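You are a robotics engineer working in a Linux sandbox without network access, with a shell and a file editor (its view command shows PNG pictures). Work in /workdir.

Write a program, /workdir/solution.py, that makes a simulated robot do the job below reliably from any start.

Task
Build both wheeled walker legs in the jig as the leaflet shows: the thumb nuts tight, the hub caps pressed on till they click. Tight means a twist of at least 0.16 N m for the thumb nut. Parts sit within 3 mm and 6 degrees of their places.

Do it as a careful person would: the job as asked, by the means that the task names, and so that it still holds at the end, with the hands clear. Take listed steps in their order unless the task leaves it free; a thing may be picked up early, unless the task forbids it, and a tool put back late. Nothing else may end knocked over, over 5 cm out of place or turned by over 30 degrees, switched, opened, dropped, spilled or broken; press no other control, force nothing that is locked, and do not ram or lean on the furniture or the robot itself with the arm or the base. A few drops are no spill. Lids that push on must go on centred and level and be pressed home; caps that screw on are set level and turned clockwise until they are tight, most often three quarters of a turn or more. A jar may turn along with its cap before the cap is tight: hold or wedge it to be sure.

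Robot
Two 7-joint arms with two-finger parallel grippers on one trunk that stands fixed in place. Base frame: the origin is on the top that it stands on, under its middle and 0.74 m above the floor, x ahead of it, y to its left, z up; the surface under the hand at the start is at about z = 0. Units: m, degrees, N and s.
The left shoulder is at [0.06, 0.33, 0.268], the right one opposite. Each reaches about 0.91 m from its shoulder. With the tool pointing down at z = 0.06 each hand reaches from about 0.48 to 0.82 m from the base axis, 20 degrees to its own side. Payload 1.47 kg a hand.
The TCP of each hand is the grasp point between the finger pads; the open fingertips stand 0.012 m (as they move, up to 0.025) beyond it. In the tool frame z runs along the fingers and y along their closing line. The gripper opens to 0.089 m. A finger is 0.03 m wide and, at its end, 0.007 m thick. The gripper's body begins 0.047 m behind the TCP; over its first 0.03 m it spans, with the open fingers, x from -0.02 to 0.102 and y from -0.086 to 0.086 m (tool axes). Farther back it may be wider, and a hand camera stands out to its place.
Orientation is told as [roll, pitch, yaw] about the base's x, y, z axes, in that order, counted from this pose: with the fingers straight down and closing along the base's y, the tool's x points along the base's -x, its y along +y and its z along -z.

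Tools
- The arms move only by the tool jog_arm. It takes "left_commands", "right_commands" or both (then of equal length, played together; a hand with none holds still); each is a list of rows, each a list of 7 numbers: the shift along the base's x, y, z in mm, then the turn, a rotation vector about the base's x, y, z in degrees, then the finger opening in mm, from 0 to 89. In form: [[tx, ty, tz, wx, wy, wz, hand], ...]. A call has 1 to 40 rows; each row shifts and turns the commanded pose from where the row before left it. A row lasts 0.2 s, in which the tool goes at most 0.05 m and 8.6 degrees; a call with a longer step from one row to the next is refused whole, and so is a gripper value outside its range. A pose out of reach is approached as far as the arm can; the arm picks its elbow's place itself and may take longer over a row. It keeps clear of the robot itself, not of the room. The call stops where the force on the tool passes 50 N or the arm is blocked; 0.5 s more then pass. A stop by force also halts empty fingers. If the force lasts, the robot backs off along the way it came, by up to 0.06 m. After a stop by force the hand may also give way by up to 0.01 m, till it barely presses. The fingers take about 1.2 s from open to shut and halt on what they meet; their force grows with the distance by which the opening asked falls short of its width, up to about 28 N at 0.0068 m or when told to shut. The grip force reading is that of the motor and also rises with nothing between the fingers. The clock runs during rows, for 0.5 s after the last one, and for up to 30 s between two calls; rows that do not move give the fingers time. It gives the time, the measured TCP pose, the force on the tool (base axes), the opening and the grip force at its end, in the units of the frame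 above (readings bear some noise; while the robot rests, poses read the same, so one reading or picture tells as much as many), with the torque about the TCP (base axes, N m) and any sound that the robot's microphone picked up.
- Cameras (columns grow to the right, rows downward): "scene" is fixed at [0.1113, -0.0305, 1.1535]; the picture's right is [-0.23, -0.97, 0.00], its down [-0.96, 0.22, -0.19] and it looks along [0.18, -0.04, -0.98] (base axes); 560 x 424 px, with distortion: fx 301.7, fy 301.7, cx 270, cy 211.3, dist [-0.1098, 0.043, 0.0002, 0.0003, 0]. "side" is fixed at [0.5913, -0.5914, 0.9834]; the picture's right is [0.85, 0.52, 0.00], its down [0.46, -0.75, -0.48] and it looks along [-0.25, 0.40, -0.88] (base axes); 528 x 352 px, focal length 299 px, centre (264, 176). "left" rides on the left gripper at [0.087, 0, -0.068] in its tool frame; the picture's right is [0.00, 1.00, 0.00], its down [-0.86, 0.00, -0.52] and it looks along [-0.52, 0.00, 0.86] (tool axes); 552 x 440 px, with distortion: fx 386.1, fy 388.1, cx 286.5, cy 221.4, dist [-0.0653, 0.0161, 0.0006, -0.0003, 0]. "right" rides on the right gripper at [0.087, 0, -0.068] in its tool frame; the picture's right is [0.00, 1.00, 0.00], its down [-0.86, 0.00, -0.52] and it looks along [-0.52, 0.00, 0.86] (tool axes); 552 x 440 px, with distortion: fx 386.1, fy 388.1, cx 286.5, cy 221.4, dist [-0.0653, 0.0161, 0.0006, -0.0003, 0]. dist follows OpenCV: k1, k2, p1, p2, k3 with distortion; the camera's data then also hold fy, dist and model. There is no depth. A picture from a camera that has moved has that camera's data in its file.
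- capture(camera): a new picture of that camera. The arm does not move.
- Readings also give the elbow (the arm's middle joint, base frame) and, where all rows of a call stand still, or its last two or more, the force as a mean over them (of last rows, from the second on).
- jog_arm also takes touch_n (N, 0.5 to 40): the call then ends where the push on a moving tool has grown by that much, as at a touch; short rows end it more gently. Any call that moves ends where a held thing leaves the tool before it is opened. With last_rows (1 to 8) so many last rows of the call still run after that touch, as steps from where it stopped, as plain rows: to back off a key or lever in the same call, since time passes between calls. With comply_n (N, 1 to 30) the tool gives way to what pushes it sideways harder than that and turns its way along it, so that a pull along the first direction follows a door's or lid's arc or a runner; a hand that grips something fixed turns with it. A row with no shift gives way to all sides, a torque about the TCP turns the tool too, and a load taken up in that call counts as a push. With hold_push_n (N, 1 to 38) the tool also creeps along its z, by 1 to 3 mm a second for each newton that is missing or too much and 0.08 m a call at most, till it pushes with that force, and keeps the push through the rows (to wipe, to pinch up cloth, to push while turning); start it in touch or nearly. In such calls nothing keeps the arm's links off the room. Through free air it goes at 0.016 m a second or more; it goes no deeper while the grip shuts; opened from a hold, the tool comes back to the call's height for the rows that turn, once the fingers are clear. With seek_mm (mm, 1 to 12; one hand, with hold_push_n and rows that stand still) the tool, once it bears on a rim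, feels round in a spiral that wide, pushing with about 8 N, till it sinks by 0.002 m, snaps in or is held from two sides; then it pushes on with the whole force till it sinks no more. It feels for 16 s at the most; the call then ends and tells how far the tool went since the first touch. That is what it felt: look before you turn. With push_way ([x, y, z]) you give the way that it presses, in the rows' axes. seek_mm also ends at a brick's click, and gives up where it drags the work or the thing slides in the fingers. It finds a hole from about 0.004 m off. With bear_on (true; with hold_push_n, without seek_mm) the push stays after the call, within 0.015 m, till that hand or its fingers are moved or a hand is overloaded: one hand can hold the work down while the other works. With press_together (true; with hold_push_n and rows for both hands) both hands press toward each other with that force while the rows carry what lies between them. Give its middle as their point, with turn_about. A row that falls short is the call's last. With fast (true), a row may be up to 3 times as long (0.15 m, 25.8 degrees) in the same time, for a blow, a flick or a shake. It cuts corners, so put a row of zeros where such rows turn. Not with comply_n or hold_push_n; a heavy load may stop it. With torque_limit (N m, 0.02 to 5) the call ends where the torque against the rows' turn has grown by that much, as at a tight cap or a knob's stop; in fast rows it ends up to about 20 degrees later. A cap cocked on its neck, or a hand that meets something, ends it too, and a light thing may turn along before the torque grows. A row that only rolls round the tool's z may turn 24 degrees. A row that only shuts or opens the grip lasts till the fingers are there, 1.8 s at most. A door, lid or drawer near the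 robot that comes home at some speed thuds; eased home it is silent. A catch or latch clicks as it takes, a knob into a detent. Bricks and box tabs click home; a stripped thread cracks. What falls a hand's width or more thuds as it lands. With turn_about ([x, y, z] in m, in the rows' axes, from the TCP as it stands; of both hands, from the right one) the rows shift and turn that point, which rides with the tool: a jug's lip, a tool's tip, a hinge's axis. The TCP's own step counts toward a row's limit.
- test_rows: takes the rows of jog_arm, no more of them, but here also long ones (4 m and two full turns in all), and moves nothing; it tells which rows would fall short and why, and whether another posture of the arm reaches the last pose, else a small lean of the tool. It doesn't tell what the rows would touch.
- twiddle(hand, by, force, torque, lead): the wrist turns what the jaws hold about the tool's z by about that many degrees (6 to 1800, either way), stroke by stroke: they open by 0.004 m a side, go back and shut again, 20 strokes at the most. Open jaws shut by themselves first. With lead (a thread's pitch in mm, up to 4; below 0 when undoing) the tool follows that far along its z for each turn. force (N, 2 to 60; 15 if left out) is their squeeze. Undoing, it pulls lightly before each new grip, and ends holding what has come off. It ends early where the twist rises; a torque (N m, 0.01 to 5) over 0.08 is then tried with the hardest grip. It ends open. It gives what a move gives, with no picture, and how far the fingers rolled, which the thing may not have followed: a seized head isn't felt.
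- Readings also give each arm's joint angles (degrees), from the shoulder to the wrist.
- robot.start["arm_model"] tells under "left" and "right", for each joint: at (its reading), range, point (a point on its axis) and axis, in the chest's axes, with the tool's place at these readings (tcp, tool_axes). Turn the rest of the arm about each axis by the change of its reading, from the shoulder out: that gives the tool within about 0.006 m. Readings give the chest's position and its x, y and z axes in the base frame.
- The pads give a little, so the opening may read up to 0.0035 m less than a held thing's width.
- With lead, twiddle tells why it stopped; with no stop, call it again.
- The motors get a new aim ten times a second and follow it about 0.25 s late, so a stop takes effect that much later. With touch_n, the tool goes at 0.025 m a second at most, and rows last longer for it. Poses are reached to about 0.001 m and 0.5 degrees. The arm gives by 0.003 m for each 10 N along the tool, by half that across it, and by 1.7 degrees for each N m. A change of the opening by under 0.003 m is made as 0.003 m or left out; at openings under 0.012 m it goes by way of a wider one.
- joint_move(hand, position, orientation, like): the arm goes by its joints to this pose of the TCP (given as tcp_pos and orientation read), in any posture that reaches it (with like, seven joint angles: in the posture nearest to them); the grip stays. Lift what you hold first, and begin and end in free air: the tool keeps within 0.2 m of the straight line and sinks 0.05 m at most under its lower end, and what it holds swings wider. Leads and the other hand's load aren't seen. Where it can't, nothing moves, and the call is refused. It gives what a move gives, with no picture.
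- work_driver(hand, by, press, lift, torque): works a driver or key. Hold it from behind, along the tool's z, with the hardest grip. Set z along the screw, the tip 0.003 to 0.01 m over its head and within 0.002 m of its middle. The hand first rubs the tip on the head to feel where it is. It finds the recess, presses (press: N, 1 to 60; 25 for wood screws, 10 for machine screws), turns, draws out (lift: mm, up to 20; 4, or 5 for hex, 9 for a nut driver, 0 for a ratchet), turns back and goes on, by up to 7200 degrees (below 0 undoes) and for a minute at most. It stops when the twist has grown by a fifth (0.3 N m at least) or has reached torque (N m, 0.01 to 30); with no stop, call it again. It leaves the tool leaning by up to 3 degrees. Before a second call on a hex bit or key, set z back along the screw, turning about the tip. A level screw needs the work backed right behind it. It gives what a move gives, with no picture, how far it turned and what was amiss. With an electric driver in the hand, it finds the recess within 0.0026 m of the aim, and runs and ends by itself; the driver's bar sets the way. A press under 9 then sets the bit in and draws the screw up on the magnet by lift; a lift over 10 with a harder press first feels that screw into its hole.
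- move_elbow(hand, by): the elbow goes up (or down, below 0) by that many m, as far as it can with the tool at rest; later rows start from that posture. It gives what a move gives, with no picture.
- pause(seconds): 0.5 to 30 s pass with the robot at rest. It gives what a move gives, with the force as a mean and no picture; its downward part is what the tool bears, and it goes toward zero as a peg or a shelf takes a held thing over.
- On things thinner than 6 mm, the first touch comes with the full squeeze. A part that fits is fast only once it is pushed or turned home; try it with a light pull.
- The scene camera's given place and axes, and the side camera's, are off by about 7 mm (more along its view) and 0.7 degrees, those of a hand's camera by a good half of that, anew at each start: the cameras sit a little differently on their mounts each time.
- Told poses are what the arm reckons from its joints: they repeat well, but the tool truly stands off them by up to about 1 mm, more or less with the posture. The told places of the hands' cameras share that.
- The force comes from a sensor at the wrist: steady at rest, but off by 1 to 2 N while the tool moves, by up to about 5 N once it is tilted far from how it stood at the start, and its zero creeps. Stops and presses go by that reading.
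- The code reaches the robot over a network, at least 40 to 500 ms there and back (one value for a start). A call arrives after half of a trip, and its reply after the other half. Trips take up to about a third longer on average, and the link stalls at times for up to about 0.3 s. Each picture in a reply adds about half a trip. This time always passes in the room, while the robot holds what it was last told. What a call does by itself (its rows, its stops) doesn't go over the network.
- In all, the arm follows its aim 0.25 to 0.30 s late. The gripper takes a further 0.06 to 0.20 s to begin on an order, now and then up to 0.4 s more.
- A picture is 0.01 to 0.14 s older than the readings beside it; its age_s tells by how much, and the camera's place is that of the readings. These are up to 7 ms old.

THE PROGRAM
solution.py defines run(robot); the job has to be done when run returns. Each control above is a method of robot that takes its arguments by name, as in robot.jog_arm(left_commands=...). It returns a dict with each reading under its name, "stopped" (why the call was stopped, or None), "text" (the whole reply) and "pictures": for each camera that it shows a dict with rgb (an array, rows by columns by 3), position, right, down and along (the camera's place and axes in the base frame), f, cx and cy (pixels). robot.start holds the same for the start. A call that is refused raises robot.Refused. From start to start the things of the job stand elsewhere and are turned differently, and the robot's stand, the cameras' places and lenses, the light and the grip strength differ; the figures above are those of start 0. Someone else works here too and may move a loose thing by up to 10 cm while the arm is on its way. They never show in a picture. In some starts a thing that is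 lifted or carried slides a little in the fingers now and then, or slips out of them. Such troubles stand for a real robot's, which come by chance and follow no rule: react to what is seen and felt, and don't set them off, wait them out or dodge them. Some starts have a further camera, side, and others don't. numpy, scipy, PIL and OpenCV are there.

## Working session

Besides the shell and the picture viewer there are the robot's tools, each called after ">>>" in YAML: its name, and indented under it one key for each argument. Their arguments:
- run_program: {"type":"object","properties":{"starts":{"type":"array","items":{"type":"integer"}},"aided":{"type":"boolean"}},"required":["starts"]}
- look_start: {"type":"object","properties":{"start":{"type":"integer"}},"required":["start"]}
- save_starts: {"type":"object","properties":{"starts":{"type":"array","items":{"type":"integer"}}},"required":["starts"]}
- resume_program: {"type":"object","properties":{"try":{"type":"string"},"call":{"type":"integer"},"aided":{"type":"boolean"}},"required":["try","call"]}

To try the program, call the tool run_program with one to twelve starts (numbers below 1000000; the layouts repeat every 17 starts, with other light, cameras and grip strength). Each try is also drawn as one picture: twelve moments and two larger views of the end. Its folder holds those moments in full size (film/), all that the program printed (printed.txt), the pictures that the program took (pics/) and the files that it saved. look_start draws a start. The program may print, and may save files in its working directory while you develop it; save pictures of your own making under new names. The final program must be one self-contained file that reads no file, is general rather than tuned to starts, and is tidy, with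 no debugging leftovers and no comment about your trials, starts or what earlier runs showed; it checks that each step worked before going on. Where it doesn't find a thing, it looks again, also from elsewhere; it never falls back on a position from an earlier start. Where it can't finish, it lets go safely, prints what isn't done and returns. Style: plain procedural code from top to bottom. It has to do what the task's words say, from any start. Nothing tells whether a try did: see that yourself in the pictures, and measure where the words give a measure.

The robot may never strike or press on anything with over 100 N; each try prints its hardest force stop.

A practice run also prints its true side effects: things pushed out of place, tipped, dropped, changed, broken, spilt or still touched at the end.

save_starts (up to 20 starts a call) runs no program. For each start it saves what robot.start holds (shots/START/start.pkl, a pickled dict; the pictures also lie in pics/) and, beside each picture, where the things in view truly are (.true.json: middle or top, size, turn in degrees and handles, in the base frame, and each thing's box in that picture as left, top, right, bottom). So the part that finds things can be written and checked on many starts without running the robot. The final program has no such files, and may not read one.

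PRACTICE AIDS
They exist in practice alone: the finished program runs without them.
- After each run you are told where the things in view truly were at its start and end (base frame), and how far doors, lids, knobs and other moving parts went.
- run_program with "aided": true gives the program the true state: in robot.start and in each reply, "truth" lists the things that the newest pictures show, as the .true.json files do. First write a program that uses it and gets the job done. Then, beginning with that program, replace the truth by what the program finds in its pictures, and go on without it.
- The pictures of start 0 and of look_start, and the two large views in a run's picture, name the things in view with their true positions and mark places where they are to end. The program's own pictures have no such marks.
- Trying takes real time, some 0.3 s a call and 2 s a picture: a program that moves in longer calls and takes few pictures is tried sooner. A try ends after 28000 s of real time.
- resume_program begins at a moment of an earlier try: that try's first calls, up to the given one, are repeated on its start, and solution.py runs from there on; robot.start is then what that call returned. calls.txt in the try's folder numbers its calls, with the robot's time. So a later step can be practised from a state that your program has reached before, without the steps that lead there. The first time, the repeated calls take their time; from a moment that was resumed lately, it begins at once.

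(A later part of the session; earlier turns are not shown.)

View /workdir/pics/m0.png

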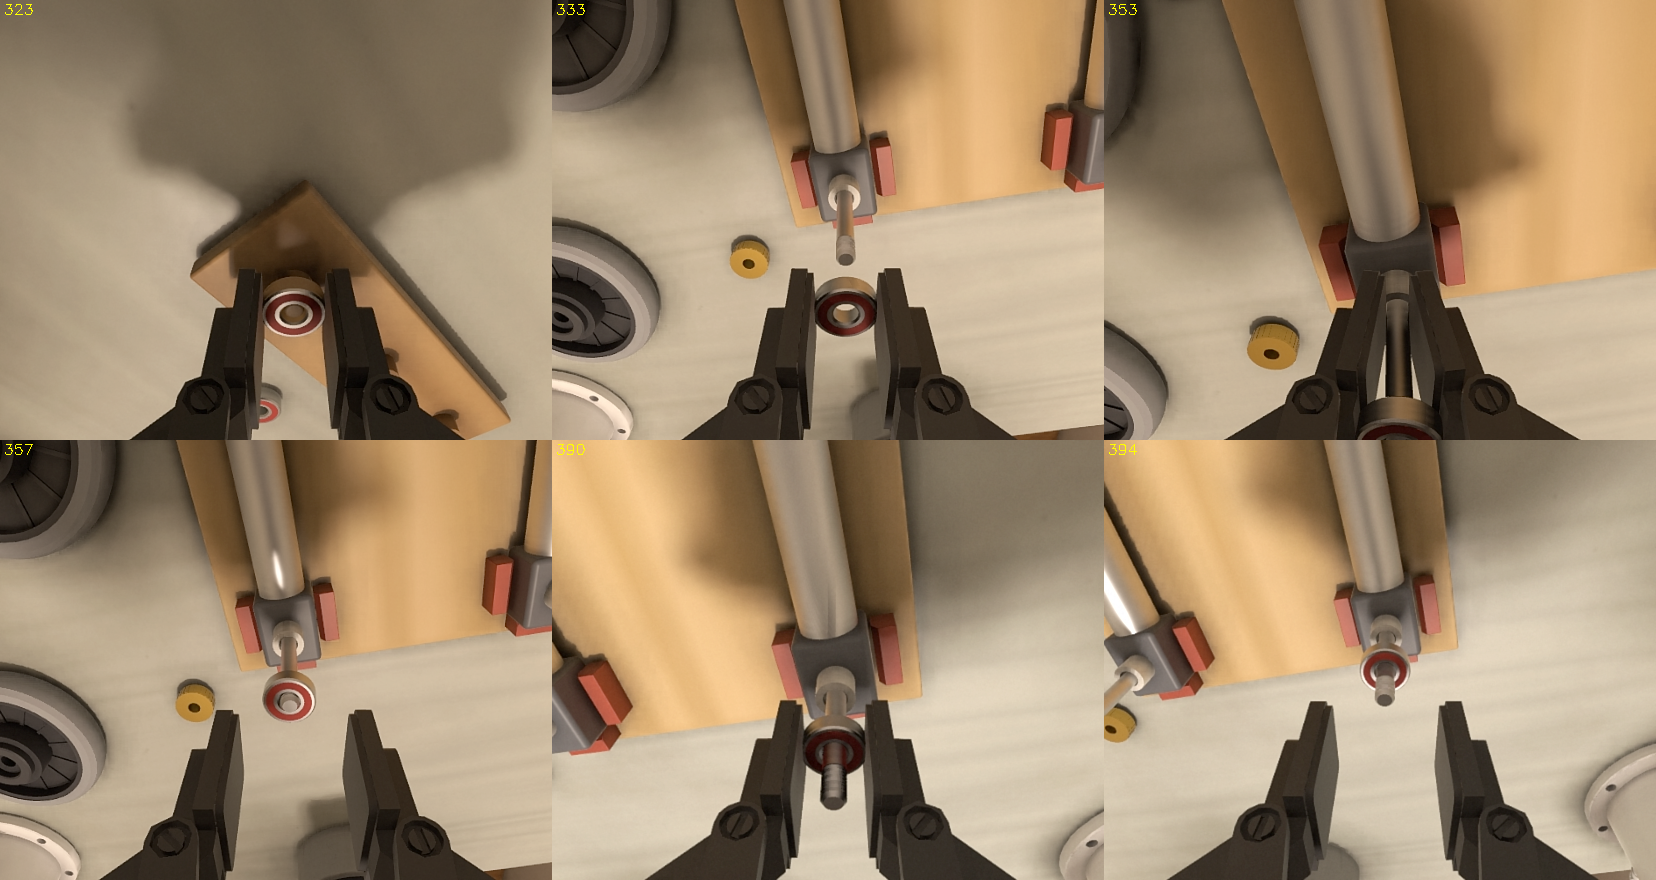

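```bash
cd /workdir; cut -c1-200 runs/007_start1/printed.txt | grep -E "=====|entered|slid|down|pressed|seen|held|seated|touch|twiddle|LOST" | head -120
```

```text
[77 t148 r212] ===== 0 ('leg', 0.012, 0.072)
[103 t182 r270] seated [0.74, 0.18, -1.3] 0.96 [ 0.      0.2868 -0.    ]
[112 t197 r297] held [0.7, 0.2, -1.29] 0.98 [ 0.      0.2405 -0.    ] jig [-1.31, 1.14, 0.0] -1.6866758065709944 0.01960098004900245 0.137144777265745
[117 t207 r316] leg down [-0.27, 0.17, -1.17] [-0.3, -0.6, 2.5] [-0.06, -0.06, 0.04]
[121 t212 r325] leg seen [0.13, 0.39, -0.58] -0.44298610168668107 0.984375 true [0.39, 0.012] z[0.012, 0.102] tilt 0 yaw -90.0
[121 t212 r325] ===== 1 ('leg', 0.012, -0.072)
[145 t244 r377] seated [-0.18, 0.2, -0.22] 1.0 [-0.     -0.0664 -0.    ]
[154 t256 r403] held [-0.16, 0.2, -0.22] 0.99 [-0.     -0.0577 -0.    ] jig [-3.11, 0.52, 0.0] -1.5668073058246148 0.02 0.1488095238095238
[159 t266 r422] leg down [1.25, -0.41, -0.24] [0.6, -0.4, 0.0] [0.02, 0.22, 0.03]
[163 t271 r432] leg seen [0.57, -0.55, -0.8] -0.19347062738722526 1.0 true [0.39, -0.132] z[0.012, 0.102] tilt 0 yaw -90.0
[163 t271 r432] ===== 2 ('spacer', 0.04, 0.072)
[184 t298 r475] seated [0.49, 0.5, -0.31] 0.54 [ 0.    -0.684  0.   ]
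[194 t313 r511] axle [0.04, -0.66, 0.0] m0.78 s1.00 held [2.59, -0.05, -4.67] 0.6 [ 0.     -9.4261  0.    ]
[200 t320 r525] axle [0.12, -0.91, 0.0] m0.72 s0.97 held [2.92, -0.12, -5.06] 0.62 [ 0.     -9.7976  0.    ]
[210 t333 r553] entered True foot [0.45, 0.5, 97.78] F [-0.6  0.1 -0.2] w 0.0151
[211 t338 r564] slid True foot [0.5, 0.2, 45.38] F [-0.7  0.   0.2] w 0.0151
[212 t340 r571] down False foot [0.75, -0.2, 39.88] F [0.  0.2 0.1] w 0.0151
[219 t348 r584] spacer seen [0.01, -0.4, 1.39] 0.83 true [0.276, 0.012] z[0.04, 0.052] tilt 0 yaw -142.0
[219 t348 r584] ===== 3 ('spacer', 0.04, -0.072)
[259 t400 r669] seated [1.07, 0.12, -2.37] 0.54 [-0.     -3.6266  0.    ]
[269 t417 r706] axle [0.11, 0.3, 0.0] m0.63 s1.00 held [-0.37, 0.09, 3.37] 0.52 [0.     7.3612 0.    ]
[275 t423 r718] axle [0.81, -0.08, 0.0] m0.89 s1.00 held [-0.02, 0.16, 3.23] 0.49 [ 0.    8.25 -0.  ]
[285 t436 r747] entered True foot [0.29, -0.17, 96.68] F [-0.2  0.2  0. ] w 0.0161
[286 t441 r757] slid True foot [0.19, 0.13, 44.38] F [0.1 0.2 0.1] w 0.0161
[287 t444 r764] down False foot [0.31, 0.28, 40.28] F [0.1 0.3 0.4] w 0.0161
[294 t451 r779] spacer seen [1.47, -0.15, 2.63] 0.76 true [0.275, -0.132] z[0.04, 0.052] tilt 0 yaw -45.0
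[294 t451 r779] ===== 4 ('bearing', 0.052, 0.072)
[318 t482 r837] seated [-1.39, -0.0, 0.94] 1.0 [ 0.     -2.1064 -0.    ]
[320 t486 r846]     jog_arm stopped: stopped in row 5 (left hand): the held thing left the tool; the commanded pose is now the measured one {'stopped in row 5 (left hand)': 'the held thing left the to
[328 t498 r864] axle [0.62, 1.21, -0.0] m0.70 s1.00 held [0.0, 0.0, 0.0] 0.0 [0. 0. 0.]
[334 t504 r875] axle [1.17, 1.06, -0.0] m0.76 s0.99 held [0.0, 0.0, 0.0] 0.0 [0. 0. 0.]
[344 t518 r895] entered True foot [0.56, -0.13, 96.68] F [-0.1  0.5  0.2] w 0.0137
[345 t522 r901] slid True foot [0.26, 0.07, 58.08] F [0.2 0.1 0. ] w 0.0137
[346 t524 r905] down True foot [0.56, -0.03, 49.68] F [0.5 0.2 2.5] w 0.0137
[353 t532 r919] bearing seen [-5.98, 0.11, 0.26] 0.04 true [0.443, 0.362] z[0.02, 0.027] tilt 0 yaw -96.0
[353 t532 r919] ===== 5 ('bearing', 0.052, -0.072)
[380 t566 r977] seated [-0.47, 0.06, 0.97] 1.0 [ 0.     -0.4202 -0.    ]
[390 t581 r1008] axle [-0.18, 0.78, 0.0] m0.68 s1.00 held [-1.13, 0.04, 1.46] 1.0 [-0.     -1.7412  0.    ]
[396 t588 r1022] axle [0.53, 0.45, 0.0] m0.61 s1.00 held [-0.97, 0.06, 1.4] 1.0 [-0.     -1.2394  0.    ]
[406 t601 r1047] entered False foot [0.48, -0.55, 100.68] F [0.1 0.1 0.5] w 0.0221
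[407 t618 r1091]     jog_arm stopped: None {'the right tool went since the first touch': [-0.0008, -0.0006, -0.0056]}
[408 t620 r1094] slid False foot [0.42, -0.95, 93.58] F [ 0.8  0.  -1.9] w 0.0221
[409 t622 r1098] down False foot [0.32, -0.45, 93.48] F [ 0.5 -0.3  0.5] w 0.0221
[416 t629 r1113] bearing seen [0.67, 0.07, 0.71] 0.05 true [0.275, -0.132] z[0.093, 0.1] tilt 0 yaw -34.0
[416 t629 r1113] ===== 6 ('wheel', 0.054, 0.072)
[465 t692 r1208] seated [0.44, -0.03, 0.59] 0.72 [-0.   -0.05  0.  ]
[475 t708 r1242] axle [1.17, 0.35, -0.0] m0.38 s1.00 held [0.41, -0.04, 0.64] 0.7 [-0.     -0.0735 -0.    ]
[485 t721 r1271] entered True foot [-0.48, 0.29, 97.3] F [-0.2  0.5  0.3] w 0.0475
[486 t725 r1279] slid True foot [-0.18, 0.29, 59.6] F [-0.1  0.4  0.5] w 0.0475
[487 t728 r1286] down True foot [-0.34, 0.45, 50.8] F [0.1 0.5 0.2] w 0.0475
[494 t735 r1300] wheel seen [0.03, -0.07, -7.61] 1.0 true [0.275, 0.012] z[0.046, 0.082] tilt 0 yaw -147.0
[494 t735 r1300] ===== 7 ('wheel', 0.054, -0.072)
[523 t774 r1366] seated [0.3, -0.04, 0.77] 0.69 [-0.      0.0438  0.    ]
[534 t792 r1403] axle [-2.04, 0.59, 0.0] m0.24 s1.00 held [0.25, -0.04, 0.8] 0.74 [0.     0.0026 0.    ]
[544 t805 r1429] entered False foot [0.1, 0.14, 101.2] F [ 0.1 -0.3  0.3] w 0.0463
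[545 t823 r1483]     jog_arm stopped: None {'the left tool went since the first touch': [-0.0002, 0.0003, -0.0103]}
[546 t824 r1489] slid False foot [-0.24, 0.59, 89.7] F [ 0.  -0.8  0.3] w 0.0461
[547 t826 r1494] down False foot [-0.32, 0.66, 87.7] F [-0.6 -0.3  0.5] w 0.0461
[554 t833 r1506] wheel seen [-0.28, -0.67, -3.65] 0.06 true [0.277, -0.131] z[0.075, 0.134] tilt 8 yaw 129.0
[554 t833 r1506] ===== 8 ('bearing', 0.085, 0.072)
[581 t868 r1558] seated [-1.92, 0.01, 0.87] 1.0 [ 0.     -1.3219 -0.    ]
[590 t881 r1583] axle [0.01, -0.71, 0.0] m0.62 s0.80 held [-2.0, -0.02, 0.92] 1.0 [ 0.     -1.6751 -0.    ]
[596 t888 r1596] axle [2.37, -0.8, -0.0] m0.39 s0.93 held [-1.78, -0.02, 0.73] 1.0 [ 0.     -1.3301 -0.    ]
[606 t900 r1623] entered False foot [0.06, -0.01, 99.88] F [-0.3  0.2  0.5] w 0.0221
[607 t918 r1675]     jog_arm stopped: None {'the left tool went since the first touch': [-0.0024, 0.0021, -0.0031]}
[608 t919 r1680] slid False foot [-1.9, 2.46, 95.98] F [ 2.3 -0.9  0.4] w 0.0221
[609 t921 r1685] down False foot [-2.03, 3.05, 96.18] F [ 2.8 -1.  -0.3] w 0.0221
[616 t928 r1698] bearing seen [-2.46, -0.51, 12.89] 1.0 true [0.274, 0.013] z[0.096, 0.104] tilt 1 yaw -161.0
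[616 t928 r1698] ===== 9 ('bearing', 0.085, -0.072)
[641 t961 r1749] seated [-0.87, -0.01, 1.6] 1.0 [-0.     -1.4531 -0.    ]
[650 t973 r1774] axle [0.7, -1.49, 0.0] m0.15 s0.80 held [-1.13, -0.01, 1.81] 1.0 [ 0.     -1.9589  0.    ]
[656 t980 r1803] axle [-1.71, -0.48, -0.0] m0.18 s0.92 held [-0.53, -0.02, 1.33] 1.0 [-0.     -0.6044  0.    ]
[666 t993 r1850] entered False foot [0.28, -0.18, 102.28] F [-0.5  3.8 -9.2] w 0.0216
[667 t1010 r1932]     jog_arm stopped: None {'the left tool went since the first touch': [-0.0002, 0.0016, -0.0029]}
[668 t1011 r1942] slid False foot [0.44, 1.45, 98.88] F [-1.   3.8 -9.5] w 0.0216
[669 t1013 r1951] down False foot [0.44, 1.35, 98.88] F [-0.5  3.8 -9.7] w 0.0216
[676 t1020 r1966] bearing seen [-7.65, -5.64, 7.24] 0.13 true [0.274, -0.133] z[0.099, 0.108] tilt 4 yaw 177.0
[676 t1020 r1966] ===== 10 ('nut', 0.092, 0.072)
[697 t1050 r2017] seated [-6.64, 0.11, 4.92] 0.6 [ 0.     -1.6597 -0.    ]
[706 t1062 r2055] axle [-0.95, -1.36, -0.0] m0.49 s1.00 held [-7.6, 0.07, 5.63] 0.6 [-0.     -2.9944 -0.    ]
[712 t1069 r2075] axle [0.83, -0.1, -0.0] m0.28 s1.00 held [-5.31, -0.07, 3.72] 0.77 [ 0.     -3.5671  0.    ]
[722 t1081 r2108] nut touch foot [-0.89, 0.07, 101.86] F [-0.3  0.4  0.7] w 0.0252
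[723 t1145 r2276]     twiddle stopped: None {'fingers rolled': 871.0, 'strokes': 7}
[723 t1145 r2276] twiddled foot [-0.29, -0.53, 101.26] F [-0.3 -0.1  0.2] w 0.0384
[726 t1178 r2363]     twiddle stopped: the arm has no room for the strokes {'fingers rolled': 2.0, 'strokes': 5}
[726 t1178 r2363] twiddled foot [-5.25, -5.69, 100.76] F [0.  0.3 0.6] w 0.0252
[729 t1197 r2416]     twiddle stopped: the grip shut on nothing {'fingers rolled': 0.0, 'strokes': 0}
[729 t1197 r2416] twiddled foot [-5.25, -6.19, 101.36] F [ 0.  -0.3  0.1] w 0.0
[738 t1207 r2435] nut seen [-12.6, 16.89, -32.41] 0.35 true [0.284, -0.024] z[0.058, 0.083] tilt 151 yaw 91.0
[738 t1207 r2435] ===== 11 ('nut', 0.092, -0.072)
[765 t1242 r2493] seated [-6.13, -0.1, 5.93] 0.63 [-0.     -2.7355 -0.    ]
[776 t1261 r2538] axle [-2.34, 0.0, -0.0] m0.50 s1.00 held [-6.59, -0.13, 6.34] 0.61 [ 0.     -2.3413  0.    ]
[782 t1267 r2548] axle [-1.94, -0.39, -0.0] m0.32 s1.00 held [-6.17, -0.16, 5.92] 0.78 [-0.     -4.0291 -0.    ]
[792 t1279 r2577] nut touch foot [0.03, -0.58, 106.36] F [ 1.9 -1.5 -6.6] w 0.0257
[793 t1345 r2746]     twiddle stopped: None {'fingers rolled': 1160.0, 'strokes': 7}
[793 t1345 r2746] twiddled foot [-0.56, -2.49, 105.96] F [ 1.8 -2.  -7.3] w 0.0389
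[796 t1409 r2891]     twiddle stopped: None {'fingers rolled': 900.0, 'strokes': 6}
[796 t1409 r2891] twiddled foot [-1.59, -2.85, 105.66] F [ 1.7 -2.1 -7. ] w 0.0384
[799 t1473 r3028]     twiddle stopped: None {'fingers rolled': 900.0, 'strokes': 6}
[799 t1473 r3028] twiddled foot [-0.74, -2.28, 105.06] F [ 1.4 -2.  -7.3] w 0.0384
[807 t1480 r3039] nut seen [9.87, 3.03, -8.17] 0.28 true [0.275, -0.137] z[0.105, 0.118] tilt 1 yaw -178.0
[807 t1480 r3039] ===== 12 ('cap', 0.084, 0.072)
[830 t1515 r3087] seated [-0.67, 0.01, -0.14] 1.0 [-0.     -0.9617  0.    ]
[840 t1534 r3123] axle [0.64, 0.37, 0.0] m0.24 s1.00 held [-0.59, 0.01, -0.26] 0.98 [ 0.     -1.0726  0.    ]
[846 t1540 r3140] axle [2.28, 2.6, 0.0] m0.05 s1.00 held [0.07, -0.03, -0.77] 0.98 [ 0.     -0.3575 -0.    ]
[856 t1553 r3173] entered True foot [0.5, 0.01, 97.3] F [ 0.2 -0.1  0.4] w 0.0449
[857 t1555 r3176] slid True foot [0.95, -0.28, 89.1] F [0.3 0.4 0.6] w 0.0449
[858 t1558 r3181] down True foot [0.75, -0.28, 80.7] F [0.3 0.1 0.1] w 0.0449
[859 t1560 r3190] pressed foot [1.89, -2.92, 79.0] F [-4.6  5.  23.3] w 0.0449
[866 t1568 r3203] cap seen [1.63, -2.9, -4.15] 0.98 true [0.277, 0.011] z[0.08, 0.106] tilt 1 yaw 110.0
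[866 t1568 r3203] ===== 13 ('cap', 0.084, -0.072)
[890 t1600 r3263] seated [-0.34, 0.1, -0.26] 1.0 [-0.     -0.6913 -0.    ]
[900 t1614 r3310] axle [-1.51, -0.46, 0.0] m0.20 s1.00 held [-0.46, 0.07, -0.22] 1.0 [ 0.     -0.8847 -0.    ]
[906 t1621 r3332] axle [-0.58, 2.65, 0.0] m0.06 s1.00 held [-0.18, 0.08, -0.4] 1.0 [ 0.     -1.5386 -0.    ]
[916 t1634 r3363] entered False foot [0.57, 1.13, 98.8] F [0.2 0.2 0.5] w 0.0451
[917 t1636 r3368] slid False foot [0.57, 1.03, 98.6] F [0.3 0.2 0.4] w 0.0451
[918 t1637 r3375] down False foot [0.67, 0.83, 98.7] F [0.1 0.3 1. ] w 0.0451
[919 t1640 r3387] pressed foot [2.08, 1.95, 91.3] F [-5.6 -3.6 26.2] w 0.0451
[926 t1648 r3405] cap seen [1.89, 1.67, 11.58] 1.0 true [0.277, -0.133] z[0.095, 0.122] tilt 1 yaw 18.0
```

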